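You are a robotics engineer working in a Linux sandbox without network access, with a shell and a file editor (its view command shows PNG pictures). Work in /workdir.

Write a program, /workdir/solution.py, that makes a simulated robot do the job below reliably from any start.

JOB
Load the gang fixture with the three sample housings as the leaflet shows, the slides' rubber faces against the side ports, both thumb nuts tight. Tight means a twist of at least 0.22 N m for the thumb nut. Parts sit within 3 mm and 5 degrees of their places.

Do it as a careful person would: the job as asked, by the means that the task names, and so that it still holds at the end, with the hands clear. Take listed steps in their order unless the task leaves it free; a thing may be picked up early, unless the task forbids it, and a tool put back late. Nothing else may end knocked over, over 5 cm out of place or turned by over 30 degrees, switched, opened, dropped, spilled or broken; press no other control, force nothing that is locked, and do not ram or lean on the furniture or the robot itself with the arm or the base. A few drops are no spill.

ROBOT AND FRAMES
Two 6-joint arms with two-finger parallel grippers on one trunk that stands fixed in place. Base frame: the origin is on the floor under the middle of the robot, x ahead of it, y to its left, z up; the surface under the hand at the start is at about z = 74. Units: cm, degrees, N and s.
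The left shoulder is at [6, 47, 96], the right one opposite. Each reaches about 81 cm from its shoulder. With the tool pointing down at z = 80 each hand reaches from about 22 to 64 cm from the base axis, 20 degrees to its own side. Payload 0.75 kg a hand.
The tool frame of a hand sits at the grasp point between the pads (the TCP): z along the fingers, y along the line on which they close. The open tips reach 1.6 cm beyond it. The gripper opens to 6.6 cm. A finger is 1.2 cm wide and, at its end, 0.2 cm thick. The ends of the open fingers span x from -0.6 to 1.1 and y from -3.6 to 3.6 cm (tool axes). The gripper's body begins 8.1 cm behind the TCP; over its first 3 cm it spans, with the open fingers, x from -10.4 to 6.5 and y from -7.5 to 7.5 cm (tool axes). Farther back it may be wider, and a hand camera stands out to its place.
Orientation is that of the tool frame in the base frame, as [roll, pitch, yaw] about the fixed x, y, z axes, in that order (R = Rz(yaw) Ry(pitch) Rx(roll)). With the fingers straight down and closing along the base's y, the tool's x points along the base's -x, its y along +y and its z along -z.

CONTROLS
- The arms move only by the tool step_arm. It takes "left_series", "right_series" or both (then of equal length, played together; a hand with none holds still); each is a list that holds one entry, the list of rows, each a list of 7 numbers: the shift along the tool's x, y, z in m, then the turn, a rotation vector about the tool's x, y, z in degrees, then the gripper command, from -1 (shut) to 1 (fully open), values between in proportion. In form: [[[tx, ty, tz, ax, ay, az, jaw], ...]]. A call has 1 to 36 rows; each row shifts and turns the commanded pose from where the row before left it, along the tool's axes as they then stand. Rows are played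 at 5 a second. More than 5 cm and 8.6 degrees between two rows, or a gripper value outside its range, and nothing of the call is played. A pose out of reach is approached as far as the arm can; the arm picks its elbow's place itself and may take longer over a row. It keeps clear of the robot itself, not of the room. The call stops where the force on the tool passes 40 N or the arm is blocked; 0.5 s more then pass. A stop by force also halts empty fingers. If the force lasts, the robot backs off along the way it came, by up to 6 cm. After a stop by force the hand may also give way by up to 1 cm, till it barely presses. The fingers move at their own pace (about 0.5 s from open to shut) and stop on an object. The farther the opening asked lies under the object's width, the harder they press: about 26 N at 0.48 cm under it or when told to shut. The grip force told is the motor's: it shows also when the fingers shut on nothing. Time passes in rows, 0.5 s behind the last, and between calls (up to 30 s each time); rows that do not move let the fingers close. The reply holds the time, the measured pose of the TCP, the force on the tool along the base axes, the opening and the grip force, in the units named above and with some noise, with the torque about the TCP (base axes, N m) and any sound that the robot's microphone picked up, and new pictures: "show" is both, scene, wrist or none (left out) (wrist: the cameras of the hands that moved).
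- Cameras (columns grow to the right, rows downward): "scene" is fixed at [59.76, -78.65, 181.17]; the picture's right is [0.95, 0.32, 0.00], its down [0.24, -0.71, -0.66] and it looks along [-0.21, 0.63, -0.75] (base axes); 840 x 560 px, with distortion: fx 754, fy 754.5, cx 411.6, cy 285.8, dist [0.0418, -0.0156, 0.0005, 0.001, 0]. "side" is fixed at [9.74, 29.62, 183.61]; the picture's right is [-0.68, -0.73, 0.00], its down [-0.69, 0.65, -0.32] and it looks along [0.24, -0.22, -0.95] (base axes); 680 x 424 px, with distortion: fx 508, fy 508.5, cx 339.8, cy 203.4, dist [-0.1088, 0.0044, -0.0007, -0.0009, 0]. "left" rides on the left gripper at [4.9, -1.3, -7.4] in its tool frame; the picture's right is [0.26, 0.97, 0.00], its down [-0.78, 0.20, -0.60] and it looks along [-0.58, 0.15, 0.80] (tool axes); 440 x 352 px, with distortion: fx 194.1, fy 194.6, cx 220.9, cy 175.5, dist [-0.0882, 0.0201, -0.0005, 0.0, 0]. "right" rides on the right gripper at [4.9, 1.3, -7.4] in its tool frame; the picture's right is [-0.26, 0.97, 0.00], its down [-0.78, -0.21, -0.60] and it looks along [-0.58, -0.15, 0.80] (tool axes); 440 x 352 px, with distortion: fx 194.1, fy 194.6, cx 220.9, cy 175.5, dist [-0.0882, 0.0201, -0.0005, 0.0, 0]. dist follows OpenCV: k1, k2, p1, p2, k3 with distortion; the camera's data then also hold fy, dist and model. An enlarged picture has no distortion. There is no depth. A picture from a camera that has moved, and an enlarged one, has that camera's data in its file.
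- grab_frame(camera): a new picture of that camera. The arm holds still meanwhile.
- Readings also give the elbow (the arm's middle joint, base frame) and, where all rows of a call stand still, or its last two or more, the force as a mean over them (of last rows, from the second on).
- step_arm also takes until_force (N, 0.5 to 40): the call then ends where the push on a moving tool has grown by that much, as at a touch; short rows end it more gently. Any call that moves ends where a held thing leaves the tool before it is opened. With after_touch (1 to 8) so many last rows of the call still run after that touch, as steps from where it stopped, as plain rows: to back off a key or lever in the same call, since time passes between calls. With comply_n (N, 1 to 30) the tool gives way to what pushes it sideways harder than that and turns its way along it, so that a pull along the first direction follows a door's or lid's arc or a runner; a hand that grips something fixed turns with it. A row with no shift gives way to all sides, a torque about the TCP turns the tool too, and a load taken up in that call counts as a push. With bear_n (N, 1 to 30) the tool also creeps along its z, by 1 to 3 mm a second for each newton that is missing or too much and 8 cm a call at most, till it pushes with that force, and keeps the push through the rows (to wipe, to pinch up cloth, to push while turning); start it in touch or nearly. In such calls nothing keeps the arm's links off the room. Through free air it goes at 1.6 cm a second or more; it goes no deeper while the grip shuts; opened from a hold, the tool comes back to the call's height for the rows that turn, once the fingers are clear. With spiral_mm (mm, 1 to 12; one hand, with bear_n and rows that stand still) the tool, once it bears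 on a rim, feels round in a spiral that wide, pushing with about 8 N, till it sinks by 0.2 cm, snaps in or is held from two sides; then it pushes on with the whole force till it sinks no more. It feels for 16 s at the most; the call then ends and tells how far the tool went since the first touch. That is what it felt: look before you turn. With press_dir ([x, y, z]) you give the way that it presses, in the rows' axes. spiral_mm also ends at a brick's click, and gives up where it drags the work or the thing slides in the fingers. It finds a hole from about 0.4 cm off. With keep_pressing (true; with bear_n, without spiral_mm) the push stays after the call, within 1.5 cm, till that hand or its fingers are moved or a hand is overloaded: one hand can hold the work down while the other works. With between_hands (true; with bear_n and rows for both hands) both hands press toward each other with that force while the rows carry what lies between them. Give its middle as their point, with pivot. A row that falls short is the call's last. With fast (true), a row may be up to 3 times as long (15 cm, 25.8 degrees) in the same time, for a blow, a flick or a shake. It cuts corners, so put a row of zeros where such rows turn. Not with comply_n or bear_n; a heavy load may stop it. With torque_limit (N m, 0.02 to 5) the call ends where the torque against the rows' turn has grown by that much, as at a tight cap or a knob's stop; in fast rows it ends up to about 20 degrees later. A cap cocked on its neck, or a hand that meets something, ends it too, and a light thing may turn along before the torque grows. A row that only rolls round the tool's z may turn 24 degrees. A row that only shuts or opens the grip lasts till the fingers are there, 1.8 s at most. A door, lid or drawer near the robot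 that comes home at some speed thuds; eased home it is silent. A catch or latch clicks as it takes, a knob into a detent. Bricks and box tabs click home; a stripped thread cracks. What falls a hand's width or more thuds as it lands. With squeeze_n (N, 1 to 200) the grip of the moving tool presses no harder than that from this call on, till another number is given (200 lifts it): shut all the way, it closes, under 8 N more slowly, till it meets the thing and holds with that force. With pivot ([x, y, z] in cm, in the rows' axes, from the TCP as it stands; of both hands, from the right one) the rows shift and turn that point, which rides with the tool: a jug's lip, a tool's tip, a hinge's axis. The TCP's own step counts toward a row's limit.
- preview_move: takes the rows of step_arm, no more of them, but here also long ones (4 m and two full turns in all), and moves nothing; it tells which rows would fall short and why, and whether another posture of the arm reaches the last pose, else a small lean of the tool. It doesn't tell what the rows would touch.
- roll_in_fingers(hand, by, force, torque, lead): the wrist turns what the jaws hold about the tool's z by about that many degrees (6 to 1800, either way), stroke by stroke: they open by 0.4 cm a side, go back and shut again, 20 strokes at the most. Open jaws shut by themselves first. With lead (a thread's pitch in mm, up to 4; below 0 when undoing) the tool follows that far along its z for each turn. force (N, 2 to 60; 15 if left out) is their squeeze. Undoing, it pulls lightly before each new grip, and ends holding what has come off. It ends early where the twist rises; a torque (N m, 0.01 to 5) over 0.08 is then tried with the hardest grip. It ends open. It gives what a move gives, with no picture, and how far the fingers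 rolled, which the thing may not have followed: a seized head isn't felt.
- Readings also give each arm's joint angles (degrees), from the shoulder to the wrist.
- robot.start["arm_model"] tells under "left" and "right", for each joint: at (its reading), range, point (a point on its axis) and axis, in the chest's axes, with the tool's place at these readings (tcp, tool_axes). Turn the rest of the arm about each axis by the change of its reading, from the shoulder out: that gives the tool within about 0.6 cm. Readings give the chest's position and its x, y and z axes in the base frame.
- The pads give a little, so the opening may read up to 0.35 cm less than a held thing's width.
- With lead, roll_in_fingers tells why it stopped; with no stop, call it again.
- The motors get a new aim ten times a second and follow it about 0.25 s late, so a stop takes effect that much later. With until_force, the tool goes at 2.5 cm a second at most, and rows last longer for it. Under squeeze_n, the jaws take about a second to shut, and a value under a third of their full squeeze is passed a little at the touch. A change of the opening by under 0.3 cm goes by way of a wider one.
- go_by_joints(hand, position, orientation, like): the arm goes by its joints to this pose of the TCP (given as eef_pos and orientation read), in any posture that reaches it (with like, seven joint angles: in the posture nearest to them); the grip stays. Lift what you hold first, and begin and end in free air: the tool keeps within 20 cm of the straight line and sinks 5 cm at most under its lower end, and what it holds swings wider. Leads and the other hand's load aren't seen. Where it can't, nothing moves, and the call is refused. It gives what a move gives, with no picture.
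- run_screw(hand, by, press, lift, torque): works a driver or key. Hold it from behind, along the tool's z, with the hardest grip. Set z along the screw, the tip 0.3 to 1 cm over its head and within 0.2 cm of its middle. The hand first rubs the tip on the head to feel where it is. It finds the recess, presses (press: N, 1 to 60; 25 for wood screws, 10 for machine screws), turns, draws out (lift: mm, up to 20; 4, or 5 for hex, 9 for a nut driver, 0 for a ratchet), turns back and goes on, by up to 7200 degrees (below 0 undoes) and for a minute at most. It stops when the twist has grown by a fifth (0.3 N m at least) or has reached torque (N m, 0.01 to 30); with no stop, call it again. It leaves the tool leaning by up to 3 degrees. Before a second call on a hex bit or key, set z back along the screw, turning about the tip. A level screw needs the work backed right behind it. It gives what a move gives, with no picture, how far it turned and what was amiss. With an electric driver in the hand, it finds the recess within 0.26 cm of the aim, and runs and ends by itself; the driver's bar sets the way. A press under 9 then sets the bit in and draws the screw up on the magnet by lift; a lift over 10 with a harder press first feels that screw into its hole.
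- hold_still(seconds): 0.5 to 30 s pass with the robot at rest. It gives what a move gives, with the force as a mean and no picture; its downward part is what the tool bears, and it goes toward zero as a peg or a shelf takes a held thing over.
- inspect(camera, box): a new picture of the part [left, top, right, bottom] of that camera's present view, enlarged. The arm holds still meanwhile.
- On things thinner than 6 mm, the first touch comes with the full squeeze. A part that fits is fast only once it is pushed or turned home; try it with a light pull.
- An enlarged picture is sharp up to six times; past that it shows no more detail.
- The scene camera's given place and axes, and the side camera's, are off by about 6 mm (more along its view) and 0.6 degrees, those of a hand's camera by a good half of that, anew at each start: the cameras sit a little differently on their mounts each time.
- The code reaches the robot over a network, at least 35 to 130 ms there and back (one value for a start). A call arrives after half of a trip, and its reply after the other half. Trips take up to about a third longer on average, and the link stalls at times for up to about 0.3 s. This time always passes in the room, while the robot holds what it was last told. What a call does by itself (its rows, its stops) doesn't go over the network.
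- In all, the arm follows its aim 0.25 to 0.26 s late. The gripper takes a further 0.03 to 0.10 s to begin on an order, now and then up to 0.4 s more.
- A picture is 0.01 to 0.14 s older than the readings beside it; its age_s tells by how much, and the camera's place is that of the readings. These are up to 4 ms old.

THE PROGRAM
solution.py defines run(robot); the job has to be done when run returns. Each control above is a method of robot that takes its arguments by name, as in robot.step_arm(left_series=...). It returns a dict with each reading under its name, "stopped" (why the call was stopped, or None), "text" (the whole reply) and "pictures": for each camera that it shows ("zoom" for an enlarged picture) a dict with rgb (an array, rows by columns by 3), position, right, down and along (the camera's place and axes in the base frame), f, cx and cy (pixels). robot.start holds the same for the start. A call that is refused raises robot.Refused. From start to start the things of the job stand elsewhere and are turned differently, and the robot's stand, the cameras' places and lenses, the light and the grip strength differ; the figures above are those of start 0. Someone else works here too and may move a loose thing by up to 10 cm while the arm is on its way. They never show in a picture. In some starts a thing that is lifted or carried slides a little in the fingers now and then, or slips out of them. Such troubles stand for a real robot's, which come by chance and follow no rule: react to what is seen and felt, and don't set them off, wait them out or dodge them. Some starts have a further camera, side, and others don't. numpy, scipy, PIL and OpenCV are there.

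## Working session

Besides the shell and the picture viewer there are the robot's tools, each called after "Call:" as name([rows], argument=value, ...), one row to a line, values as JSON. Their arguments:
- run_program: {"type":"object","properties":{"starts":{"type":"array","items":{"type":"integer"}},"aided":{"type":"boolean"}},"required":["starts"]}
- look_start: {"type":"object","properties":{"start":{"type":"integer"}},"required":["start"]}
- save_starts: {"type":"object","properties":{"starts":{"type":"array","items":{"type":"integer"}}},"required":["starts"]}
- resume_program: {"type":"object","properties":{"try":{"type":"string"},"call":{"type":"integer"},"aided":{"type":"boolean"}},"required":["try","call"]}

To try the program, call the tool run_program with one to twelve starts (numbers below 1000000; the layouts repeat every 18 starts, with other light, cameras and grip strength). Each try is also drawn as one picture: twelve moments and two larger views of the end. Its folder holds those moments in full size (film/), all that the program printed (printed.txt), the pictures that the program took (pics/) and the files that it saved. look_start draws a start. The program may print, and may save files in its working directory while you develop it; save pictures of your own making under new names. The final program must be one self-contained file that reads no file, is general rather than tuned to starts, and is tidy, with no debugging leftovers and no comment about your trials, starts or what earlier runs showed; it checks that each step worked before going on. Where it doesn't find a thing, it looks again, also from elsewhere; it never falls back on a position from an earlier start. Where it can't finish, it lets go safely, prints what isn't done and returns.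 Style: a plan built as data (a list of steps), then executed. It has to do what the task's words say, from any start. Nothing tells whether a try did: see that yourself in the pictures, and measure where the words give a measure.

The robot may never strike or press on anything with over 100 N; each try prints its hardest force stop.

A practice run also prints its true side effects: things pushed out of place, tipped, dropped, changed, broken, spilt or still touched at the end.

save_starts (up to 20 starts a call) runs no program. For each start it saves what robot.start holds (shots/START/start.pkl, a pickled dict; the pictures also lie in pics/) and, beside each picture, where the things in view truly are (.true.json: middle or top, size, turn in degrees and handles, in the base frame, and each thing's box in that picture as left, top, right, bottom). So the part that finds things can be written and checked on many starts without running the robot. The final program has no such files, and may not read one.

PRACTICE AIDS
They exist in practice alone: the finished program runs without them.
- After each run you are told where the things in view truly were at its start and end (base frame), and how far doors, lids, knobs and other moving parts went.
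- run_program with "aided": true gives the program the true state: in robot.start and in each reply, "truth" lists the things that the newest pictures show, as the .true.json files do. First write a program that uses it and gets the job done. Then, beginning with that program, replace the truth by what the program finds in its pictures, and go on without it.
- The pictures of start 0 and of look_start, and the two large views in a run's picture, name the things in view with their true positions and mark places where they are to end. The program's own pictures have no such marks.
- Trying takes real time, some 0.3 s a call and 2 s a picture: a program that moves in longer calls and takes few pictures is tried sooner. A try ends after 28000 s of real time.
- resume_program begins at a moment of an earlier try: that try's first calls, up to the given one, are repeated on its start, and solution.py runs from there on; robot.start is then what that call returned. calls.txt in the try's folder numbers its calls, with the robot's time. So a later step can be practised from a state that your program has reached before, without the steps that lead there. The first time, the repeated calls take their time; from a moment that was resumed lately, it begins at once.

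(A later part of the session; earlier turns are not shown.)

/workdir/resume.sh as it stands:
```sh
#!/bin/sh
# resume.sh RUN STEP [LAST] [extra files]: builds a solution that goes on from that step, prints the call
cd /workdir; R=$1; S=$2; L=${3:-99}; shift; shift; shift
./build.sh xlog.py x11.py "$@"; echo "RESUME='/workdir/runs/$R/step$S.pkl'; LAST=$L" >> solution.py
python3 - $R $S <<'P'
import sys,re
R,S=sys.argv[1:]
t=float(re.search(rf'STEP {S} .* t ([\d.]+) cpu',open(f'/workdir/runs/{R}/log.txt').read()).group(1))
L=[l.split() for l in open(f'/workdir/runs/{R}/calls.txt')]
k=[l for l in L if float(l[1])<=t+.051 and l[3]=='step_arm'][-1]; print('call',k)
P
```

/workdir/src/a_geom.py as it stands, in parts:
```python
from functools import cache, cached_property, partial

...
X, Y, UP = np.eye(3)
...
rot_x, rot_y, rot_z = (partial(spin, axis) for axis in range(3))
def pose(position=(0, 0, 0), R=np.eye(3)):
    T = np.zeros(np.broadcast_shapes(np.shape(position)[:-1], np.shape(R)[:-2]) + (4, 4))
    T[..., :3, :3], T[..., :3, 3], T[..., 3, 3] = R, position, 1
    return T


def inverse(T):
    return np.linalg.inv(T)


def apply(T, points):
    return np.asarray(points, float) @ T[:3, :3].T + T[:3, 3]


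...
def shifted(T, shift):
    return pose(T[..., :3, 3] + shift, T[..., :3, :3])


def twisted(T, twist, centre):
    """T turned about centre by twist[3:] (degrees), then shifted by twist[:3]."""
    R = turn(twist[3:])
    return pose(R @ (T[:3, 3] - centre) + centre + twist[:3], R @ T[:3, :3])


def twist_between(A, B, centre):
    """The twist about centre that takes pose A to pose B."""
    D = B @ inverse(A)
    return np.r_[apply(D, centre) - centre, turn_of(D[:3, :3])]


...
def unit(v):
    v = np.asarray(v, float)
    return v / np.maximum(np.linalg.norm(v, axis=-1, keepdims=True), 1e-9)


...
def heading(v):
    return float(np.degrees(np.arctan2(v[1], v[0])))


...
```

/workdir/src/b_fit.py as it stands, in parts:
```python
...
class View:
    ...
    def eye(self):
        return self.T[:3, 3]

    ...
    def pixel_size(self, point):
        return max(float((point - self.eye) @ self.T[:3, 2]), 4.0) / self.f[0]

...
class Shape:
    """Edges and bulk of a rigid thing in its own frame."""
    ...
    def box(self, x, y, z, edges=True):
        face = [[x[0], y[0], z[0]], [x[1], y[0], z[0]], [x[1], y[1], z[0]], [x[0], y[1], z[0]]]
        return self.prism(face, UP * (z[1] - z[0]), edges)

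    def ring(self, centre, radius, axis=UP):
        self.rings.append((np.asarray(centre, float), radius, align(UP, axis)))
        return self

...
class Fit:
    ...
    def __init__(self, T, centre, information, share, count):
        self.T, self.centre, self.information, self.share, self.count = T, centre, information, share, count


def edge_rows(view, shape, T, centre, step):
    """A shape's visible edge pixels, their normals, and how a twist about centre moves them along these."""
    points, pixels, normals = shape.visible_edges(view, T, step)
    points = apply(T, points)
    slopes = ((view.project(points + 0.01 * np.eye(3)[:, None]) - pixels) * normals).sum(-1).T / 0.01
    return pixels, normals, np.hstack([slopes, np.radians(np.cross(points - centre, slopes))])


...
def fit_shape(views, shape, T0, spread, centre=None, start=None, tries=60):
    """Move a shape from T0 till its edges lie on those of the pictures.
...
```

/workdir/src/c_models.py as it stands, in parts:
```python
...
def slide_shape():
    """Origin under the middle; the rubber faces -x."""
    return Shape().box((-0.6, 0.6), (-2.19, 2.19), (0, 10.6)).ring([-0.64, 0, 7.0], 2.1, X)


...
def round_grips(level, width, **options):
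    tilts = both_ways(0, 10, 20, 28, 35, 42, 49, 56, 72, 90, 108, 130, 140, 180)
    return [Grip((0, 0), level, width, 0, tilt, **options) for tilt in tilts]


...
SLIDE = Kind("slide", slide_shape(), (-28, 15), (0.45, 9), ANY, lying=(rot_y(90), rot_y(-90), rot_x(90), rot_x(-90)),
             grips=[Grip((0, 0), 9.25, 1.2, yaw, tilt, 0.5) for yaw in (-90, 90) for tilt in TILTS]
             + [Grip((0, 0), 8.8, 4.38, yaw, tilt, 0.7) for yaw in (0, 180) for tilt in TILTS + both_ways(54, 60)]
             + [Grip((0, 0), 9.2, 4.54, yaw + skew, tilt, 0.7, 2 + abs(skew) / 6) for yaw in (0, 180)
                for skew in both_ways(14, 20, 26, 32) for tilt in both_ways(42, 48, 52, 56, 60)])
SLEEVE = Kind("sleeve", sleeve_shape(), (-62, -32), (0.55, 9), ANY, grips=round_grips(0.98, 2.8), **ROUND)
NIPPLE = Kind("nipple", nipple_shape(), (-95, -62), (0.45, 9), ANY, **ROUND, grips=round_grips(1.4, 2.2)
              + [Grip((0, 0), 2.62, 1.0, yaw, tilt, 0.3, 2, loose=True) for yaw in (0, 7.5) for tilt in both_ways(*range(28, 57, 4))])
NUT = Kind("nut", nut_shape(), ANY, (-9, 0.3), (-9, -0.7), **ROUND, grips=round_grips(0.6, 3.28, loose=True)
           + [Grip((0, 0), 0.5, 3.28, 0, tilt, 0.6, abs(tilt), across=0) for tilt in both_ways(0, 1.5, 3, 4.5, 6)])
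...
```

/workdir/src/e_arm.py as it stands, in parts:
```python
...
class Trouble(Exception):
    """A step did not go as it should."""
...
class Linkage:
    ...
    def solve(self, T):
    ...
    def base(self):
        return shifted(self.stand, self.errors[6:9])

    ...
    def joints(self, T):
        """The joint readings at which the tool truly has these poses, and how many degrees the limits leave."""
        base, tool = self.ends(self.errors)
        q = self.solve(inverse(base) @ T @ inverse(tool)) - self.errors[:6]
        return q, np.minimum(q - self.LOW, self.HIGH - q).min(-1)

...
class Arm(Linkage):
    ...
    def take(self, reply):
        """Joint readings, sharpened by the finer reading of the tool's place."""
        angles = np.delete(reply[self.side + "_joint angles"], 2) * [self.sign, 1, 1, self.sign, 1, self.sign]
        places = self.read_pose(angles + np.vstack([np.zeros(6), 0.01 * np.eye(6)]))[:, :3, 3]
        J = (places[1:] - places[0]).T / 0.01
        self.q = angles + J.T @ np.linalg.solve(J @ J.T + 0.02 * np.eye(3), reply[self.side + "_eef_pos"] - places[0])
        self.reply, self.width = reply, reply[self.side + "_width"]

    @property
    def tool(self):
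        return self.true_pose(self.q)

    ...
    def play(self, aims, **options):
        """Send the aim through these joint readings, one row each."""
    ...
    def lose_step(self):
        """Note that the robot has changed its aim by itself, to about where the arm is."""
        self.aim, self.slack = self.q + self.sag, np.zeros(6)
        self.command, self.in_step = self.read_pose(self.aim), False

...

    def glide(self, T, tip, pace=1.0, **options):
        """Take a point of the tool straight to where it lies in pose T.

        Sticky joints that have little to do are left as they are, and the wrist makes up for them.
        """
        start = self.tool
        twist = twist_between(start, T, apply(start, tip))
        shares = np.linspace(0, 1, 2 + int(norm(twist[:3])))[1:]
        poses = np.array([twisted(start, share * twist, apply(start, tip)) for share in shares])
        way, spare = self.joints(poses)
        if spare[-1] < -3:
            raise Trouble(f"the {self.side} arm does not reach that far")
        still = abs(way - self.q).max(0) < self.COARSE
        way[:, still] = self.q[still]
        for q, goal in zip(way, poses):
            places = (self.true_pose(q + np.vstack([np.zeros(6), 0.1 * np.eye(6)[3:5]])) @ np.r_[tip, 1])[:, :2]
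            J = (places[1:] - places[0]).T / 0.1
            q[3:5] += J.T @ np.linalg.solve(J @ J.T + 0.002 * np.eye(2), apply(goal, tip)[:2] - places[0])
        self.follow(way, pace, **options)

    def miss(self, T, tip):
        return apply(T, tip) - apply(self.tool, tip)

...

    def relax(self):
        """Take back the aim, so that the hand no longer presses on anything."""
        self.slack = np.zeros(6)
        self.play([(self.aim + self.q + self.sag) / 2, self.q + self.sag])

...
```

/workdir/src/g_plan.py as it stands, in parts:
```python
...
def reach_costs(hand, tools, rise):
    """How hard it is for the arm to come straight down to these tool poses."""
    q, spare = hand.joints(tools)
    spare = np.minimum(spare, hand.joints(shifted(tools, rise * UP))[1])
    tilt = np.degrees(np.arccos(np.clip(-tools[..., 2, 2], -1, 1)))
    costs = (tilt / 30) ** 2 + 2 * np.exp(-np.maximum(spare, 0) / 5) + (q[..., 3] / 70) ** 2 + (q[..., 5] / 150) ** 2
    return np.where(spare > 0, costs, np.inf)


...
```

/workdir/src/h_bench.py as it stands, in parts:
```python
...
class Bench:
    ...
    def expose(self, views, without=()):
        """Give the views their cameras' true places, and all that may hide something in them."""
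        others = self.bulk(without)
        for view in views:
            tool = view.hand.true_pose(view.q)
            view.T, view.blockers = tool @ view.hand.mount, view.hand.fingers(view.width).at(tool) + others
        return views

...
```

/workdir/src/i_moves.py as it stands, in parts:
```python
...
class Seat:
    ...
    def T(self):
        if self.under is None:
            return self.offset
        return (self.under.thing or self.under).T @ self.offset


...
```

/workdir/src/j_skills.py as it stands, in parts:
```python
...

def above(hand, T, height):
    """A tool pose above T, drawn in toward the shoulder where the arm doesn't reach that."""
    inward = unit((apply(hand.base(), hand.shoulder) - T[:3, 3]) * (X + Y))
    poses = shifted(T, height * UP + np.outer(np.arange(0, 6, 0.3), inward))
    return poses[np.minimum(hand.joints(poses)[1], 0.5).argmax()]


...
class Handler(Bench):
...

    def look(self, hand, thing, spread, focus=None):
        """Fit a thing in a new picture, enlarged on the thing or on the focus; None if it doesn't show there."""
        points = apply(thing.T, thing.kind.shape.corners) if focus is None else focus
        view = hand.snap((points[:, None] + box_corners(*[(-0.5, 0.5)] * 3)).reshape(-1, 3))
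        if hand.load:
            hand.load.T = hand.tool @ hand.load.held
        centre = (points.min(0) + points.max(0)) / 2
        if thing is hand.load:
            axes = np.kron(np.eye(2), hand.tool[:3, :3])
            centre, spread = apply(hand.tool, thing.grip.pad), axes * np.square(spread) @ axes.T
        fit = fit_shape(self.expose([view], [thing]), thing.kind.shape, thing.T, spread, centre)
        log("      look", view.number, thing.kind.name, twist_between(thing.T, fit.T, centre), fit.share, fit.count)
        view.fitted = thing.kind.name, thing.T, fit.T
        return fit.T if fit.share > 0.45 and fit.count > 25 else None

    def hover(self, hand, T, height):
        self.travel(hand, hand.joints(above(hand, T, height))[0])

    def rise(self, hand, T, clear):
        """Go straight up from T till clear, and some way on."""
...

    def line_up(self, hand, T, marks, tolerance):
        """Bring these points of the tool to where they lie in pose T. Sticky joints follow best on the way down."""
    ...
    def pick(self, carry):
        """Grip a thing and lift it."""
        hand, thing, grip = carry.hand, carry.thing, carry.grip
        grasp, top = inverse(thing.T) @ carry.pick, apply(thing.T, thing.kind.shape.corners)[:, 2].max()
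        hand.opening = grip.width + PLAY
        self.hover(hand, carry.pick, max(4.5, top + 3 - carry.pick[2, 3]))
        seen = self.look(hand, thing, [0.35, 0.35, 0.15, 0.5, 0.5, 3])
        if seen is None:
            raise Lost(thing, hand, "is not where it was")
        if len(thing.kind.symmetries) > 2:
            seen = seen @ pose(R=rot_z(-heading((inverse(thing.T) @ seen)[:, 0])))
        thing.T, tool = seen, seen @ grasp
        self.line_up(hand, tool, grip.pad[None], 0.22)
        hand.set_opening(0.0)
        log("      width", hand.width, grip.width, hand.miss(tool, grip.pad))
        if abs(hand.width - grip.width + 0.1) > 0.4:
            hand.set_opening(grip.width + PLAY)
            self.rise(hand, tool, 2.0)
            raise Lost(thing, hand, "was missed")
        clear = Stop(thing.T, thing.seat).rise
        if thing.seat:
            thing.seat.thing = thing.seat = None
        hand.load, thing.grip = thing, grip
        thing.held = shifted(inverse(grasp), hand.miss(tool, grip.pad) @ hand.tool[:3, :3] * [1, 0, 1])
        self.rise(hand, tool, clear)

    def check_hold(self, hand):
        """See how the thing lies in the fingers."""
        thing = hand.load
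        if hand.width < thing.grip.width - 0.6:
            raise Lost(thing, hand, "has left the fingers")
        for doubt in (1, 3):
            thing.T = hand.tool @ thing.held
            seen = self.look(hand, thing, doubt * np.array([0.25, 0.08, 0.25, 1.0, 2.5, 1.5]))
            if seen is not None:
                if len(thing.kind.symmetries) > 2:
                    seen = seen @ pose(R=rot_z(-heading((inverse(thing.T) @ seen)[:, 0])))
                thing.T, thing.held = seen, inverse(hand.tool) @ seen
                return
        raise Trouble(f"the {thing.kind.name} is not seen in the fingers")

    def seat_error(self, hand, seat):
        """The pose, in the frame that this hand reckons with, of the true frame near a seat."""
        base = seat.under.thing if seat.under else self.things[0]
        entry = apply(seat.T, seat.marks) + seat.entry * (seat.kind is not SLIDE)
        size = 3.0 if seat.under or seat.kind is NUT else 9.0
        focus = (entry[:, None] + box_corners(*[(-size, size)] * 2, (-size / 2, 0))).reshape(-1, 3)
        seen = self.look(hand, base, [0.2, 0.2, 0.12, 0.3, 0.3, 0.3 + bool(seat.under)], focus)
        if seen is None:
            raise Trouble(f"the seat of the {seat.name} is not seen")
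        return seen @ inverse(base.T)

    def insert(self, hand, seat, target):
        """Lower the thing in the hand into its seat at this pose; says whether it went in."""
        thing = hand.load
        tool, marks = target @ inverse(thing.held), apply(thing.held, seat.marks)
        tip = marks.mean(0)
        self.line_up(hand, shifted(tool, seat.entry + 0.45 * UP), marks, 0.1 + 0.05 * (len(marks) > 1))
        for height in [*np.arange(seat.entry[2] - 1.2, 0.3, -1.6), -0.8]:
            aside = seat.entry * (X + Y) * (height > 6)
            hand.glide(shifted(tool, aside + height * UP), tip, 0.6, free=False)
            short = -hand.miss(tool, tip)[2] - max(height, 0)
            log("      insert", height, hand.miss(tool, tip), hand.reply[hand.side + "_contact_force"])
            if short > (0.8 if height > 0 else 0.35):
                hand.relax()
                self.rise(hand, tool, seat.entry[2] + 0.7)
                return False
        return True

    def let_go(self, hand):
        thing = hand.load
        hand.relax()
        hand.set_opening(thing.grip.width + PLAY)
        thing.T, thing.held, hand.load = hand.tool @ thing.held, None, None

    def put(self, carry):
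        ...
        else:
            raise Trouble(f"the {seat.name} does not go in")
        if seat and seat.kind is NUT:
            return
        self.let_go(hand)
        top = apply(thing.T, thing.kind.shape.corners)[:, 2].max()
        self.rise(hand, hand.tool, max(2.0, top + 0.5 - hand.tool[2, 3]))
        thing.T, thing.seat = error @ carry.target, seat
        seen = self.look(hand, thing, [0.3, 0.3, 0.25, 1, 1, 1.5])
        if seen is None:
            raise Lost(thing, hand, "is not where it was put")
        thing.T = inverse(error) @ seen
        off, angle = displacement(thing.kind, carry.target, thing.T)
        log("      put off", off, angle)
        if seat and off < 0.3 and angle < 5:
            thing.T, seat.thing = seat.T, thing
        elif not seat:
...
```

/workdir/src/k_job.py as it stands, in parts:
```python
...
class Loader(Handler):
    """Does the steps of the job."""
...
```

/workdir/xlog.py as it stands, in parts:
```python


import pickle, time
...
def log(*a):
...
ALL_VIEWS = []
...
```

View /workdir/tmp/show.png

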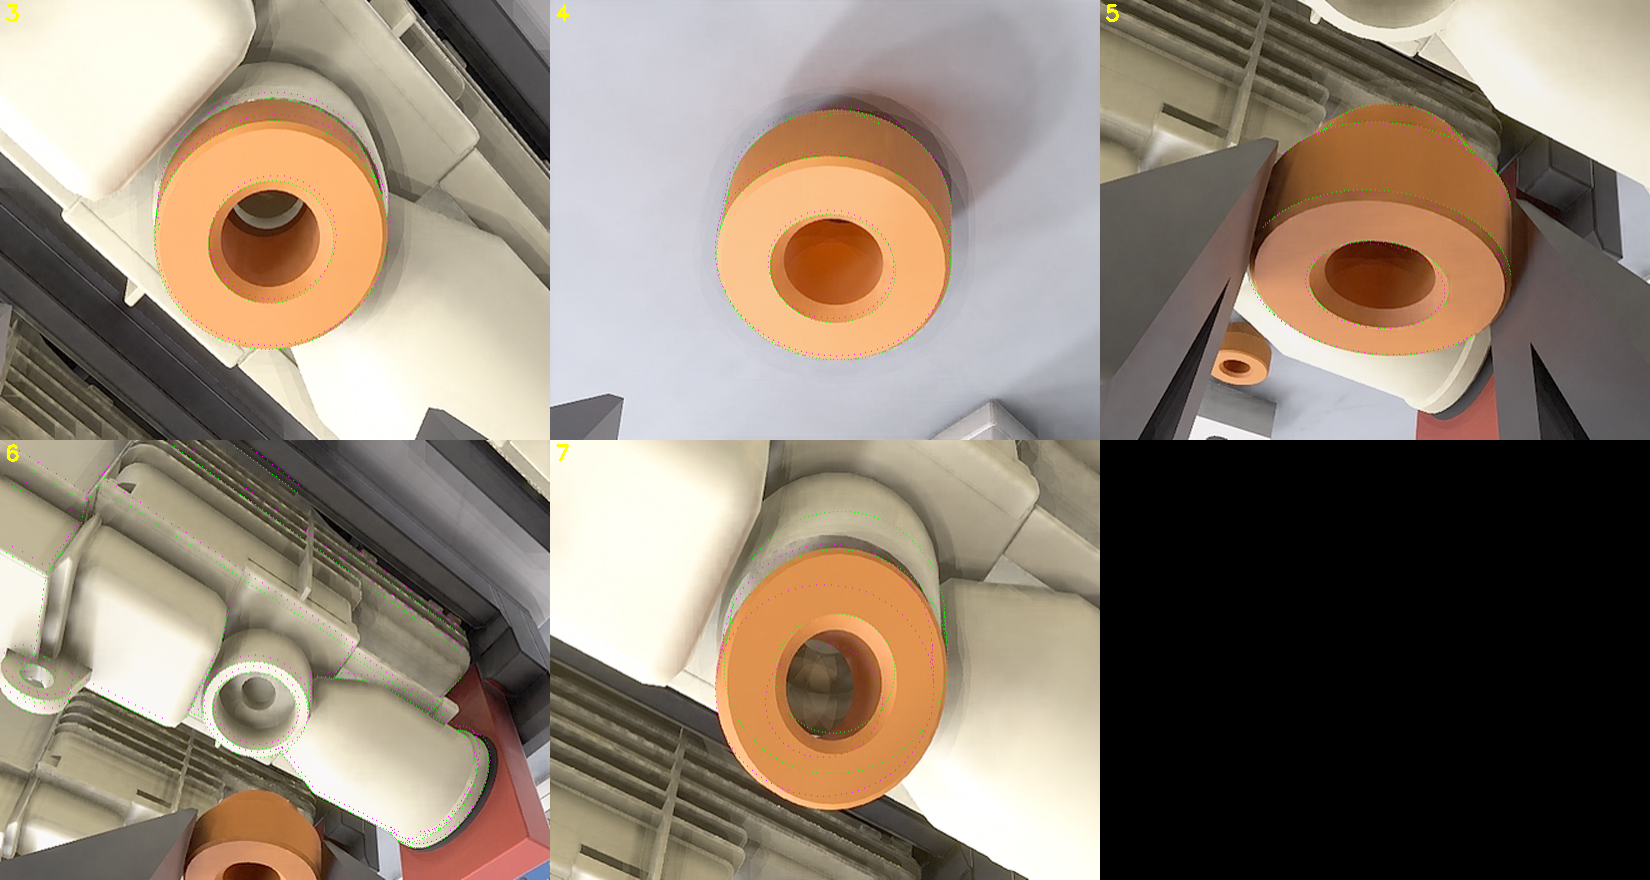

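```bash
cd /workdir && python3 - <<'E'
p='src/b_fit.py'; s=open(p).read()
s=s.replace('''        self.T, self.centre, self.information, self.share, self.count = T, centre, information, share, count
''','''        self.T, self.centre, self.information, self.share, self.count = T, centre, information, share, count

    def temper(self, T0, spread, pixel_size):
        """Allow for the model's own faults: what the picture shows only faintly is left as in T0."""
        weight, prior = min(1, 25 / (self.count + 1) * (pixel_size / 0.02) ** 2), np.linalg.inv(spread)
        pull = (self.information + prior) @ twist_between(T0, self.T, self.centre)
        twist = np.linalg.solve(self.information + prior / weight, pull)
        self.T = twisted(T0, twist, self.centre)
        return twist @ prior @ twist
''')
open(p,'w').write(s)

p='src/c_models.py'; s=open(p).read()
s=s.replace("round_grips(0.98, 2.8)","round_grips(1.1, 2.8)").replace("round_grips(1.4, 2.2)","round_grips(1.55, 2.2)")
s=s.replace('''    return Shape().box((-0.6, 0.6), (-2.19, 2.19), (0, 10.6)).ring([-0.64, 0, 7.0], 2.1, X)''','''    return Shape().box((-0.6, 0.6), (-2.19, 2.19), (0, 10.6)).ring([-0.61, 0, 7.0], 2.1, X)''')
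open(p,'w').write(s)

p='src/j_skills.py'; s=open(p).read()
a=s.index("        if thing is hand.load:\n"); b=s.index("    def hover(")
s=s[:a]+'''        spread, best = np.diag(np.square(spread)), None
        if thing is hand.load:
            axes = np.kron(np.eye(2), hand.tool[:3, :3])
            centre, spread = apply(hand.tool, thing.grip.pad), axes @ spread @ axes.T
        for doubt in (1, wider):
            fit = fit_shape(self.expose([view], [thing]), thing.kind.shape, thing.T, spread * doubt ** 2, centre, tries=100)
            raw = twist_between(thing.T, fit.T, centre)
            surprise = fit.temper(thing.T, spread * doubt ** 2, view.pixel_size(centre))
            log("      look", view.number, thing.kind.name, doubt, twist_between(thing.T, fit.T, centre), fit.share, fit.count, "raw", raw, float(surprise))
            view.fitted = thing.kind.name, thing.T, fit.T
            if fit.share > (best.share - 0.03 if best else 0.45) and fit.count > 25:
                best = fit
            if fit.share > 0.6 and surprise < 10:
                break
        if best and len(thing.kind.symmetries) > 2:
            return best.T @ pose(R=rot_z(-heading((inverse(thing.T) @ best.T)[:, 0])))
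        return best and best.T

'''+s[b:]
s=s.replace("def look(self, hand, thing, spread, focus=None):","def look(self, hand, thing, spread, wider, focus=None):")
s=s.replace('''[0.35, 0.35, 0.15, 0.5, 0.5, 3])''','''[0.3, 0.3, 0.12, 0.4, 0.4, 2], 2.5)''')
s=s.replace('''        if len(thing.kind.symmetries) > 2:
            seen = seen @ pose(R=rot_z(-heading((inverse(thing.T) @ seen)[:, 0])))
        thing.T, tool''','''        thing.T, tool''')
a=s.index("        for doubt in (1, 3):\n"); b=s.index("    def seat_error(")
s=s[:a]+'''        thing.T = hand.tool @ thing.held
        seen = self.look(hand, thing, [0.15, 0.08, 0.15, 0.5, 0.7, 1.0], 6)
        if seen is None:
            raise Trouble(f"the {thing.kind.name} is not seen in the fingers")
        thing.T, thing.held = seen, inverse(hand.tool) @ seen

'''+s[b:]
s=s.replace("[0.2, 0.2, 0.12, 0.3, 0.3, 0.3 + bool(seat.under)], focus)","[0.15, 0.15, 0.1, 0.2, 0.2, 0.3 + bool(seat.under)], 3, focus)")
s=s.replace("[0.3, 0.3, 0.25, 1, 1, 1.5])","[0.2, 0.2, 0.15, 1, 1, 1.5], 8)")
a=s.index("        self.line_up(hand, shifted(tool, seat.entry + 0.45"); b=s.index("    def let_go(")
s=s[:a]+'''        self.line_up(hand, shifted(tool, seat.entry + 0.35 * UP), marks, 0.1 + 0.05 * (len(marks) > 1))
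        height, step, unloaded = -hand.miss(tool, tip)[2], 0.9, hand.upthrust
        while height > 0.1 and step < 1.8:
            aside, last = seat.entry * (X + Y) * (height > 6.5), height
            hand.glide(shifted(tool, aside + (max(height, 0.5) - step) * UP), tip, 0.6, free=height > 5.5)
            height = -hand.miss(tool, tip)[2]
            log("      insert", step, hand.miss(tool, tip), hand.reply[hand.side + "_contact_force"])
            step = 0.9 if height < last - 0.2 else step + 0.4
            if step > 1 and hand.upthrust > unloaded + 6:
                break
        if height > (0.6 if seat.kind is not NUT else 0.15):
            hand.relax()
            self.rise(hand, tool, seat.entry[2] + 0.7)
            return False
        return True

'''+s[b:]
open(p,'w').write(s)
p='src/e_arm.py'; s=open(p).read()
s=s.replace('''        self.reply, self.width = reply, reply[self.side + "_width"]
''','''        self.reply, self.width, self.upthrust = reply, reply[self.side + "_width"], reply[self.side + "_contact_force"][2]
''')
open(p,'w').write(s)
E
./build.sh xlog.py x11.py
```

```text
(no output)
```

Call:
run_program(starts=[0,12], aided=true)

```text
start 0: the program ran to its end; ended at 481 s after 354 calls; force stops 0; side effects: fx nipple is still touched; picture: runs/023_start0/film.png
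truly, at the start (base frame, cm): sample housing middle [49.6, 31.9, 79.2], turned 170.0 degrees; blanking slide middle [35.0, -14.3, 79.9], turned -89.0 degrees; sealing sleeve middle [27.8, -2.7, 74.9], turned -15.0 degrees; test nipple middle [34.6, -29.0, 75.8], turned -110.0 degrees; sample housing middle [48.3, 44.1, 79.2], turned -173.0 degrees; blanking slide middle [39.8, -14.2, 79.9], turned -89.0 degrees; sealing sleeve middle [28.8, -10.3, 74.9], turned -6.0 degrees; test nipple middle [64.6, -12.3, 75.8], turned 161.0 degrees; sample housing middle [45.9, 54.2, 79.2], turned 1.0 degrees; blanking slide middle [44.6, -14.2, 79.9], turned -89.0 degrees; sealing sleeve middle [52.1, -15.1, 74.9], turned 171.0 degrees; test nipple middle [35.5, -21.6, 75.8], turned 15.0 degrees; clamp bar middle [33.5, 10.1, 74.6], turned -92.0 degrees; thumb nut middle [33.9, 34.8, 74.9], turned -1.0 degrees; thumb nut middle [33.9, 45.8, 74.9], turned 168.0 degrees; slide holder middle [39.9, -14.2, 75.5], turned -89.0 degrees
truly, at the end (base frame, cm): sample housing middle [45.5, 19.9, 81.4], turned 180.0 degrees; blanking slide middle [53.6, 11.0, 81.5], turned -90.0 degrees; sealing sleeve middle [46.0, 19.8, 84.3], turned -14.0 degrees; test nipple middle [34.6, -29.0, 75.8], turned -110.0 degrees; sample housing middle [45.4, 2.0, 81.4], turned -180.0 degrees; blanking slide middle [53.6, 20.0, 81.5], turned -90.0 degrees; sealing sleeve middle [46.0, 10.9, 84.3], turned -26.0 degrees; test nipple middle [44.9, 9.5, 88.3], turned -139.0 degrees; sample housing middle [45.6, 10.9, 81.4], turned -180.0 degrees; blanking slide middle [53.6, 2.0, 81.5], turned -90.0 degrees; sealing sleeve middle [46.0, 2.0, 84.3], turned -174.0 degrees; test nipple middle [46.0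, 19.8, 85.8], turned -16.0 degrees; clamp bar middle [27.9, 17.4, 74.6], turned 90.0 degrees; thumb nut middle [33.9, 34.8, 74.9], turned -1.0 degrees; thumb nut middle [33.9, 45.8, 74.9], turned 168.0 degrees; slide holder middle [39.9, -14.2, 75.5], turned -89.0 degrees
truly, parts that move: brown mailer left wall top turns from 90 (shut) to 0 (open) degrees: 0 at the start, 0 to 0 on the way, 0 at the end
~~~~~~~~^^^^^^^^
  File "solution.py", line 956, in sink
    self.glide(T, tip, 0.7, **options)
    ~~~~~~~~~~^^^^^^^^^^^^^^^^^^^^^^^^
  File "solution.py", line 941, in glide
    raise Trouble(f"the {self.side} arm does not reach that far")
<run_path>.Trouble: the right arm does not reach that far

start 12: the program ran to its end; ended at 216 s after 162 calls; force stops 0; side effects: fx slide is still touched; picture: runs/023_start12/film.png
truly, at the start (base frame, cm): sample housing middle [50.0, 30.0, 79.2], turned -178.0 degrees; blanking slide middle [37.2, -19.8, 79.9], turned -83.0 degrees; sealing sleeve middle [54.2, -17.4, 74.9], turned 50.0 degrees; test nipple middle [28.6, -34.4, 75.8], turned 22.0 degrees; sample housing middle [51.5, 39.2, 79.2], turned 178.0 degrees; blanking slide middle [42.0, -19.3, 79.9], turned -83.0 degrees; sealing sleeve middle [62.8, -21.9, 74.9], turned -89.0 degrees; test nipple middle [27.6, -28.3, 75.8], turned -143.0 degrees; sample housing middle [46.7, 49.3, 79.2], turned -6.0 degrees; blanking slide middle [46.7, -18.7, 79.9], turned -83.0 degrees; sealing sleeve middle [30.2, -13.1, 74.9], turned -151.0 degrees; test nipple middle [33.9, -34.4, 75.8], turned 116.0 degrees; clamp bar middle [24.4, 14.6, 74.6], turned -73.0 degrees; thumb nut middle [37.2, 33.7, 74.9], turned 116.0 degrees;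 thumb nut middle [27.2, 37.0, 74.9], turned -108.0 degrees; slide holder middle [42.0, -19.2, 75.5], turned -83.0 degrees
truly, at the end (base frame, cm): sample housing middle [40.5, 5.9, 81.4], turned 180.0 degrees; blanking slide middle [37.2, -19.8, 79.9], turned -83.0 degrees; sealing sleeve middle [54.2, -17.4, 74.9], turned 50.0 degrees; test nipple middle [28.6, -34.4, 75.8], turned 22.0 degrees; sample housing middle [40.6, -3.1, 81.4], turned 180.0 degrees; blanking slide middle [42.0, -19.3, 79.9], turned -83.0 degrees; sealing sleeve middle [62.8, -21.9, 74.9], turned -89.0 degrees; test nipple middle [27.6, -28.3, 75.8], turned -143.0 degrees; sample housing middle [40.6, 14.9, 81.4], turned -180.0 degrees; blanking slide middle [49.0, 5.8, 93.4], turned -91.0 degrees; sealing sleeve middle [30.2, -13.1, 74.9], turned -151.0 degrees; test nipple middle [33.9, -34.4, 75.8], turned 116.0 degrees; clamp bar middle [29.0, 24.6, 74.6], turned -105.0 degrees; thumb nut middle [37.2, 33.7, 74.9], turned 116.0 degrees; thumb nut middle [27.2, 37.0, 74.9], turned -108.0 degrees; leaflet middle [72.6, 5.2, 87.3], turned -79.0 degrees
 line 1677, in move
    try: _move(self,carry)
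         ~~~~~^^^^^^^^^^^^
  File "solution.py", line 1579, in move
    self.put(carry)
    ~~~~~~~~^^^^^^^
  File "solution.py", line 1529, in put
    raise Trouble(f"the {seat.name} does not go in")
<run_path>.Trouble: the middle slide does not go in
```

```bash
cd /workdir && cat > lg.sh <<'E'
#!/bin/sh
# lg.sh RUN from [to]
sed -n "/STEP $2 /,/STEP ${3:-99} /p" /workdir/runs/$1/log.txt | grep -v "^  File\|^    [a-z~]\|^  *[~^]" | sed 's/raw \[[^]]*\]//; s/  */ /g; s/\[ /[/g; s/ \]/]/g; s/\b0\././g' | cut -c1-${W:-150}
E
chmod +x lg.sh; ./lg.sh 023_start0 9; ./lg.sh 023_start12 6
```

```text
STEP 9 load left sleeve t 255.5 cpu 13.5
 carry left sleeve [-19.23 -13.76 .] to left sleeve [-.97 9. 9.29] tilt 0 w 2.8 cost .18 t 216.7
 look 27 sleeve 1 [.02 .06 .02 -.01 -.02 -.] .97 308 .08
 line up [.11 -.33 .33]
 line up [-.06 -.02 -.01]
 width 2.63 2.8 [-.05 .06 -.01]
 look 28 sleeve 1 [-. .05 .08 -.04 .06 -.01] .94 236 .47
 look 29 housing 1 [-.04 .04 .05 -.12 -.02 -.43] .63 366 .81
 line up [-.04 -.18 .01]
 line up [-.08 .15 -.17]
 line up [-.07 .02 -.03]
 insert .9 [-.06 -.01 -.72] [1.6, -1.3, 9.6]
 insert .9 [-.16 .04 -.68] [.7, .5, 15.8]
 look 30 sleeve 1 [-. . .01 -.03 .06 .] .9 224 .02
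 look 31 housing 1 [.01 -.02 .13 .26 .05 -.38] .68 377 3.61
 line up [-.1 .07 -.15]
 line up [.01 . -.11]
 insert .9 [.18 -.11 -.34] [-1.3, 1.3, 4.1]
 insert .9 [.11 -.1 -.31] [-8.2, 6.3, 8.9]
 look 32 sleeve 1 [.02 -.09 -.03 -.12 -.04 -.] .93 294 .3
 put off .1 .13
 TRUTH sleeve centre [-.87 9.03 10.27] believed [-.97 9. 10.21] foot 9.3 yaw -14.0 tilt 0
STEP 10 load middle sleeve t 308.1 cpu 15.81
 carry left sleeve [-18.3 -21.36 .] to middle sleeve [-.97 . 9.29] tilt 20 w 2.8 cost 1.17 t 308.1
 look 33 sleeve 1 [.03 .02 .03 -.02 -.03 .] .93 299 .08
 line up [-. .05 .04]
 width 2.68 2.8 [.01 -.04 .2]
 look 34 sleeve 1 [.01 .06 .06 .04 -.17 -.12] .86 269 .46
 look 35 housing 1 [-.09 -.02 .09 -.12 -.07 .12] .62 430 1.62
 line up [-.02 .1 -.08]
 insert .9 [-.11 .13 -.7] [-.6, .9, 6.5]
 insert .9 [-.16 .17 -.67] [-1.2, .4, 10.5]
 look 36 sleeve 1 [-. .01 .01 .06 -.09 -.07] .85 265 .04
 look 37 housing 1 [.02 -.14 .06 -.08 -.04 .09] .59 422 1.49
 look 37 housing 3 [.01 -.13 .08 -.25 -.09 .09] .6 429 .34
 line up [-. -.08 .02]
 insert .9 [-.07 .02 -.67] [-1.2, 1.4, 8.4]
 insert .9 [-.07 .11 -.65] [-2.3, 3.4, 12.5]
 look 38 sleeve 1 [-. . . .05 -.04 -.04] .9 276 .01
 look 39 housing 1 [.01 -.14 .08 -.1 -.06 .06] .62 431 1.86
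 line up [.06 .08 -.06]
 insert .9 [-.05 .12 -.77] [-.8, 3.0, 7.6]
 insert .9 [-.07 .16 -.74] [-5.3, 4.2, 9.8]
 look 40 sleeve 1 [-. .01 .01 -.45 -.13 -.01] .84 261 .46
 look 41 housing 1 [.01 -.12 .07 -.08 -.06 .06] .6 426 1.5
 look 41 housing 3 [-.02 -.09 .13 -.25 .13 -.16] .65 456 .45
 line up [.07 -.03 .06]
 insert .9 [-.03 -.04 -.5] [-.7, -.8, 5.8]
 insert .9 [-.07 -.01 -.48] [-1.3, 2.2, 12.5]
 look 42 sleeve 1 [-.01 -.02 -.03 .04 -.05 .] .93 284 .05
 put off .04 .07
 TRUTH sleeve centre [-.97 .03 10.27] believed [-.97 . 10.21] foot 9.3 yaw -26.0 tilt 0
STEP 11 load right sleeve t 365.2 cpu 18.76
 carry right sleeve [5.05 -26.16 .] to right sleeve [-.97 -9. 9.29] tilt 20 w 2.8 cost 1.43 t 261.2
 look 43 sleeve 1 [.09 -.06 . .02 -.03 .] .96 319 .14
 line up [. -.02 -.15]
 width 2.68 2.8 [-.06 -.08 -.15]
 look 44 sleeve 1 [.05 -.01 .08 .05 .17 -.08] .79 260 .6
 look 45 housing 1 [-.1 -.11 .12 -.14 -.04 .01] .57 336 2.84
 look 45 housing 3 [-.2 -.19 .32 -.95 -.13 .03] .48 270 4.06
 line up [.03 .07 .09]
 insert .9 [-.01 .01 -.12] [2.5, .5, 2.4]
 insert .9 [-.07 .03 .03] [-4.8, -6.3, 6.2]
 look 46 sleeve 1 [.09 .03 -.03 .08 -.01 .] .92 291 .25
 put off .1 .08
 TRUTH sleeve centre [-.97 -8.87 10.27] believed [-.97 -9. 10.21] foot 9.3 yaw -174.0 tilt 0
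STEP 12 load left nipple t 393.1 cpu 20.31
 carry right nipple [-11.62 -32.79 .] to None [-17.5 -17.5 .] tilt 0 w 2.2 cost 6.42 t 393.1
 look 47 nipple 1 [.13 .06 .01 .05 .05 .] .92 256 .25
 line up [-.07 -.09 -.1]
 width 2.05 2.2 [-.1 -.07 -.07]
 look 48 nipple 1 [.05 .02 .01 -.04 -.03 .02] .88 176 .41
 line up [.03 . -.13]
 set down [-.08 -.21 .03]
 look 49 nipple 1 [.09 .44 -.01 .1 .02 -.] .88 272 5.05
 put off .45 .1
 TRUTH nipple centre [-17.27 -16.97 1.77] believed [-17.41 -17.06 1.85] foot .0 yaw 89.0 tilt 0
 carry left nipple [-17.41 -17.06 .] to left nipple [-.97 9. 9.93] tilt 10 w 2.2 cost .36 t 369.3
 look 50 nipple 1 [.12 -.02 .03 -.05 -.05 -.] .92 267 .25
 line up [.03 -.15 .1]
 width 2.05 2.2 [-.02 -.02 .11]
 look 51 nipple 1 [-.04 -.05 .03 .15 .23 .1] .81 146 .56
 look 52 sleeve 1 [-.01 -.13 -. -.01 .02 .] .8 110 .75
 line up [-.07 -.1 -.03]
 line up [. .05 -.17]
 insert .9 [.01 .03 -1.03] [-2.3, 1.1, 1.9]
 insert .9 [.05 -.03 -.21] [-.1, -.1, 3.2]
 insert .9 [.02 -.02 -.1] [.4, -.4, 6.3]
 look 53 nipple 1 [-.07 -.04 .13 -.21 .19 .] .89 257 1.0
 put off .15 .28
 TRUTH nipple centre [-.97 8.93 11.77] believed [-.97 9. 11.78] foot 10.0 yaw -16.0 tilt 0
STEP 13 load middle nipple t 457.5 cpu 28.36
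 carry right nipple [17.61 -23.42 .] to middle nipple [-.97 . 9.93] tilt 35 w 2.2 cost 3.75 t 427.5
 look 54 nipple 1 [.13 -.05 .03 .1 .03 -.] .87 238 .32
 line up [-.08 .05 -.]
 width 2.09 2.2 [.01 -.04 .1]
 look 55 nipple 1 [.06 -.05 -.01 -.46 .09 -.06] .78 162 1.09
 look 56 sleeve 1 [-.01 -.11 .07 .04 -.01 .] .88 171 1.17
 TRUTH nipple centre [-2.07 -1.37 14.27] believed [-2.49 -2.15 16.23] foot 12.4 yaw -139.0 tilt 0
Traceback (most recent call last):
<run_path>.Trouble: the right arm does not reach that far

STEP 6 load middle slide t 117.3 cpu 8.49
 carry right slide [4.71 -24.66 .58] to middle slide [6.65 . 2.2] tilt 42 w 1.2 cost 6.05 t 5.8
 look 15 slide 1 [.08 -.07 -.02 -.35 -.09 .22] .65 253 .99
 line up [-.04 .01 -.11]
 width 1.14 1.2 [-.03 . -.1]
 look 16 slide 1 [-.01 -.09 -.04 -.99 -.52 .43] .58 92 2.98
 look 16 slide 6 [-.06 -.08 -.05 -1.95 4.74 .46] .68 126 2.11
 look 17 fixture 1 [-.05 . -.01 -.06 .21 -.08] .78 339 1.45
 line up [-.03 .06 -.14]
 insert .9 [-.06 .01 -8.38] [16.0, 12.6, -1.2]
 insert .9 [.03 -.07 -7.56] [2.4, 2.1, 2.1]
 insert .9 [.03 .01 -6.58] [-7.7, -6.5, -1.2]
 insert .9 [-.26 -.22 -6.24] [1.2, 1.5, 1.5]
 insert .9 [-.25 -.45 -5.71] [8.9, 6.8, 6.2]
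 insert .9 [-.22 -.52 -5.69] [9.8, 7.6, 8.3]
 look 18 slide 1 [-. -.01 -.03 .01 . .13] .64 121 .08
 look 19 fixture 1 [-.1 -.07 -.03 -.02 -.15 -.2] .75 154 1.7
 line up [-.02 . .01]
 insert .9 [-.07 -.02 -8.75] [11.0, 10.6, -.2]
 insert .9 [.05 .1 -7.42] [-9.8, -8.1, -2.5]
 insert .9 [-.16 -.03 -6.64] [-.9, -.9, 1.0]
 insert .9 [-.25 .06 -5.97] [2.8, 1.2, 1.4]
 insert .9 [-.26 -.19 -5.62] [7.4, 4.9, 5.1]
 insert .9 [-.22 -.36 -5.61] [3.4, .9, 7.1]
 look 20 slide 1 [.01 .01 -.04 .11 .02 .13] .64 120 .15
 look 21 fixture 1 [-.16 -.05 -.03 .03 -.09 -.08] .67 180 1.56
 line up [-.08 -.09 -.12]
 line up [-.09 .05 -.22]
 insert .9 [-.14 .08 -8.98] [12.9, 10.4, .1]
 insert .9 [-.13 -.11 -8.16] [2.1, 2.4, 1.4]
 insert .9 [-.1 -.09 -7.31] [.8, 1.5, .9]
 insert .9 [.05 -.07 -6.57] [.3, .6, 1.5]
 insert .9 [-.02 .12 -5.59] [4.9, 3.9, 1.8]
 insert .9 [-.19 -.32 -5.58] [1.7, .3, 5.4]
 insert 1.3 [-.27 -.41 -5.57] [-.6, -1.3, 10.2]
 look 22 slide 1 [.01 .01 -.02 .01 -.02 .13] .63 119 .06
 look 23 fixture 1 [-.04 -.06 -.01 .02 .18 -.] .77 139 1.1
 line up [-.02 .14 .38]
 line up [-.04 -.08 -.1]
 insert .9 [-.05 .1 -8.46] [12.6, 11.1, -.7]
 insert .9 [-.13 -.02 -7.56] [-.5, .1, 1.7]
 insert .9 [-.13 -.06 -6.69] [1.1, 1.5, 2.1]
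 insert .9 [-.04 .01 -5.83] [-.3, .8, 1.1]
 insert .9 [-.12 -.19 -5.57] [3.8, 2.1, 3.6]
 insert .9 [-.26 -.41 -5.55] [6.7, 4.0, 9.5]
 TRUTH slide centre [7.59 -.52 19.37] believed [6.78 .24 20.04] foot 14.0 yaw -91.0 tilt 6
Traceback (most recent call last):
<run_path>.Trouble: the middle slide does not go in
```

```bash
cd /workdir && python3 - <<'E'
p='src/e_arm.py'; s=open(p).read()
s=s.replace('''        start = self.tool
        twist = twist_between(start, T, apply(start, tip))
''','''        start = self.tool
        twist = twist_between(start, self.in_reach(T, tip), apply(start, tip))
''')
s=s.replace('''    def glide(self, T, tip, pace=1.0, **options):''','''    def in_reach(self, T, tip):
        """The pose T, leaned about the tip by the little that may be needed to reach it."""
        point = apply(T, tip)
        axis = unit(np.cross(T[:3, 2], point - apply(self.base(), self.shoulder)))
        poses = np.array([twisted(T, np.r_[0, 0, 0, lean * axis], point) for lean in np.arange(0, 3, 0.2)])
        return poses[np.minimum(self.joints(poses)[0][:, 2], self.LOW[2] + 1).argmax()]

    def glide(self, T, tip, pace=1.0, **options):''')
s=s.replace('''    def relax(self):''','''    def feel_round(self, width):
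        """Press down lightly and let the robot feel round for a hole; width is in cm."""
        down = (-UP @ self.tool[:3, :3]).tolist()
        with suppress(Trouble):
            self.play([self.aim] * 2, bear_n=9, spiral_mm=10 * width, press_dir=down)
        self.lose_step()

    def relax(self):''')
open(p,'w').write(s)
p='src/a_geom.py'; s=open(p).read()
s=s.replace("from functools import","from contextlib import suppress\nfrom functools import")
open(p,'w').write(s)
p='src/g_plan.py'; s=open(p).read()
s=s.replace("2 * np.exp(-np.maximum(spare, 0) / 5)","2.5 * np.exp(-np.maximum(spare, 0) / 7)")
open(p,'w').write(s)
p='src/b_fit.py'; s=open(p).read()
s=s.replace("(pixel_size / 0.02) ** 2","(pixel_size / 0.03) ** 2")
open(p,'w').write(s)
p='src/j_skills.py'; s=open(p).read()
s=s.replace('''        spread, best = np.diag(np.square(spread)), None
        if thing is hand.load:
            axes = np.kron(np.eye(2), hand.tool[:3, :3])
            centre, spread = apply(hand.tool, thing.grip.pad), axes @ spread @ axes.T
        for doubt in (1, wider):
            fit = fit_shape(self.expose([view], [thing]), thing.kind.shape, thing.T, spread * doubt ** 2, centre, tries=100)
            raw = twist_between(thing.T, fit.T, centre)
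            surprise = fit.temper(thing.T, spread * doubt ** 2, view.pixel_size(centre))
            log("      look", view.number, thing.kind.name, doubt, twist''','''        axes, best = np.eye(6), None
        if thing is hand.load:
            centre, axes = apply(hand.tool, thing.grip.pad), np.kron(np.eye(2), hand.tool[:3, :3])
        for deviations in spreads:
            spread = axes * np.square(deviations) @ axes.T
            fit = fit_shape(self.expose([view], [thing]), thing.kind.shape, thing.T, spread, centre, tries=100)
            raw = twist_between(thing.T, fit.T, centre)
            surprise = fit.temper(thing.T, spread, view.pixel_size(centre))
            log("      look", view.number, thing.kind.name, spreads.index(deviations), twist''')
s=s.replace("if fit.share > 0.6 and surprise < 10:","if fit.share > 0.52 and surprise < 10:")
s=s.replace("def look(self, hand, thing, spread, wider, focus=None):","def look(self, hand, thing, spreads, focus=None):")
s=s.replace("[0.3, 0.3, 0.12, 0.4, 0.4, 2], 2.5)","ON_TABLE)").replace("[0.15, 0.08, 0.15, 0.5, 0.7, 1.0], 6)","IN_FINGERS)")
s=s.replace("[0.15, 0.15, 0.1, 0.2, 0.2, 0.3 + bool(seat.under)], 3, focus)","ON_FIXTURE, focus)").replace("[0.2, 0.2, 0.15, 1, 1, 1.5], 8)","JUST_PUT)")
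s=s.replace('''def above(hand''','''# How far off a thing may lie, as a twist: first as a rule, then after a mishap.
ON_TABLE = [(0.3, 0.3, 0.12, 0.25, 0.25, 2), (0.8, 0.8, 0.2, 0.5, 0.5, 6)]
IN_FINGERS = [(0.15, 0.08, 0.15, 0.3, 0.4, 0.8), (0.8, 0.12, 0.8, 0.8, 8, 2)]
ON_FIXTURE = [(0.15, 0.15, 0.1, 0.2, 0.2, 0.6), (0.4, 0.4, 0.2, 0.4, 0.4, 1.5)]
JUST_PUT = [(0.2, 0.2, 0.15, 0.7, 0.7, 1.5), (0.6, 0.6, 0.6, 12, 12, 4)]


def above(hand''',1)
s=s.replace('''            if step > 1 and hand.upthrust > unloaded + 6:
                break
''','''            if height > 0.5 and hand.upthrust > unloaded + 4.5 and searches:
                searches -= 1
                hand.feel_round(0.4)
                height, step = -hand.miss(tool, tip)[2], 0.9
                log("      spiral", hand.miss(tool, tip), hand.reply[hand.side + "_contact_force"], hand.reply["t"], hand.reply["stopped"], hand.reply["text"][:400].replace("\\n", " "))
            elif step > 1 and hand.upthrust > unloaded + 6:
                break
''').replace("height, step, unloaded = -hand.miss(tool, tip)[2], 0.9, hand.upthrust","height, step, unloaded, searches = -hand.miss(tool, tip)[2], 0.9, hand.upthrust, 1 + (seat.kind is SLIDE)")
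open(p,'w').write(s)
E
cat > x12.py <<'E'
_ins=Loader.insert
def insert(self, hand, seat, target):
    a=self.random.uniform(0,7); off=.22*np.r_[np.cos(a),np.sin(a),0]; log('      OFFSET',off)
    return _ins(self,hand,seat,shifted(target,off))
Loader.insert=insert
E
./resume.sh 023_start0 9 99 x12.py
```

```text
call ['183', '255.5', 's', 'step_arm']
```

Call:
resume_program(try="023_start0", call=183, aided=true)

```text
start 0: the program ran to its end; ended at 624 s after 236 calls; force stops 0; side effects: fx nipple is still touched; picture: runs/024_start0/film.png
truly, at the start (base frame, cm): sample housing middle [49.6, 31.9, 79.2], turned 170.0 degrees; blanking slide middle [35.0, -14.3, 79.9], turned -89.0 degrees; sealing sleeve middle [27.8, -2.7, 74.9], turned -15.0 degrees; test nipple middle [34.6, -29.0, 75.8], turned -110.0 degrees; sample housing middle [48.3, 44.1, 79.2], turned -173.0 degrees; blanking slide middle [39.8, -14.2, 79.9], turned -89.0 degrees; sealing sleeve middle [28.8, -10.3, 74.9], turned -6.0 degrees; test nipple middle [64.6, -12.3, 75.8], turned 161.0 degrees; sample housing middle [45.9, 54.2, 79.2], turned 1.0 degrees; blanking slide middle [44.6, -14.2, 79.9], turned -89.0 degrees; sealing sleeve middle [52.1, -15.1, 74.9], turned 171.0 degrees; test nipple middle [35.5, -21.6, 75.8], turned 15.0 degrees; clamp bar middle [33.5, 10.1, 74.6], turned -92.0 degrees; thumb nut middle [33.9, 34.8, 74.9], turned -1.0 degrees; thumb nut middle [33.9, 45.8, 74.9], turned 168.0 degrees; slide holder middle [39.9, -14.2, 75.5], turned -89.0 degrees
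truly, at the end (base frame, cm): sample housing middle [45.4, 19.9, 81.4], turned 180.0 degrees; blanking slide middle [53.6, 11.0, 81.5], turned -90.0 degrees; sealing sleeve middle [45.9, 19.9, 84.3], turned -15.0 degrees; test nipple middle [34.6, -29.0, 75.8], turned -110.0 degrees; sample housing middle [45.5, 2.1, 81.4], turned -180.0 degrees; blanking slide middle [53.6, 20.0, 81.5], turned -90.0 degrees; sealing sleeve middle [46.1, 10.9, 84.3], turned -29.0 degrees; test nipple middle [45.1, 9.3, 88.3], turned -140.0 degrees; sample housing middle [45.6, 10.9, 81.4], turned 180.0 degrees; blanking slide middle [53.6, 2.0, 81.5], turned -90.0 degrees; sealing sleeve middle [46.0, 2.0, 84.3], turned -169.0 degrees; test nipple middle [45.9, 19.9, 85.8], turned -15.0 degrees; clamp bar middle [27.9, 17.4, 74.6], turned 90.0 degrees; thumb nut middle [33.9, 34.8, 74.9], turned -1.0 degrees; thumb nut middle [33.9, 45.8, 74.9], turned 168.0 degrees; slide holder middle [39.9, -14.2, 75.5], turned -89.0 degrees
truly, parts that move: brown mailer left wall top turns from 90 (shut) to 0 (open) degrees: 0 at the start, 0 to 0 on the way, 0 at the end; brown mailer left inner wall turns from 90 (shut) to 0 (open) degrees: 0 at the start, 0 to 0 on the way, 0 at the end
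~~~~~~~~^^^^^^^^
  File "solution.py", line 964, in sink
    self.glide(T, tip, 0.7, **options)
    ~~~~~~~~~~^^^^^^^^^^^^^^^^^^^^^^^^
  File "solution.py", line 949, in glide
    raise Trouble(f"the {self.side} arm does not reach that far")
<run_path>.Trouble: the right arm does not reach that far
```

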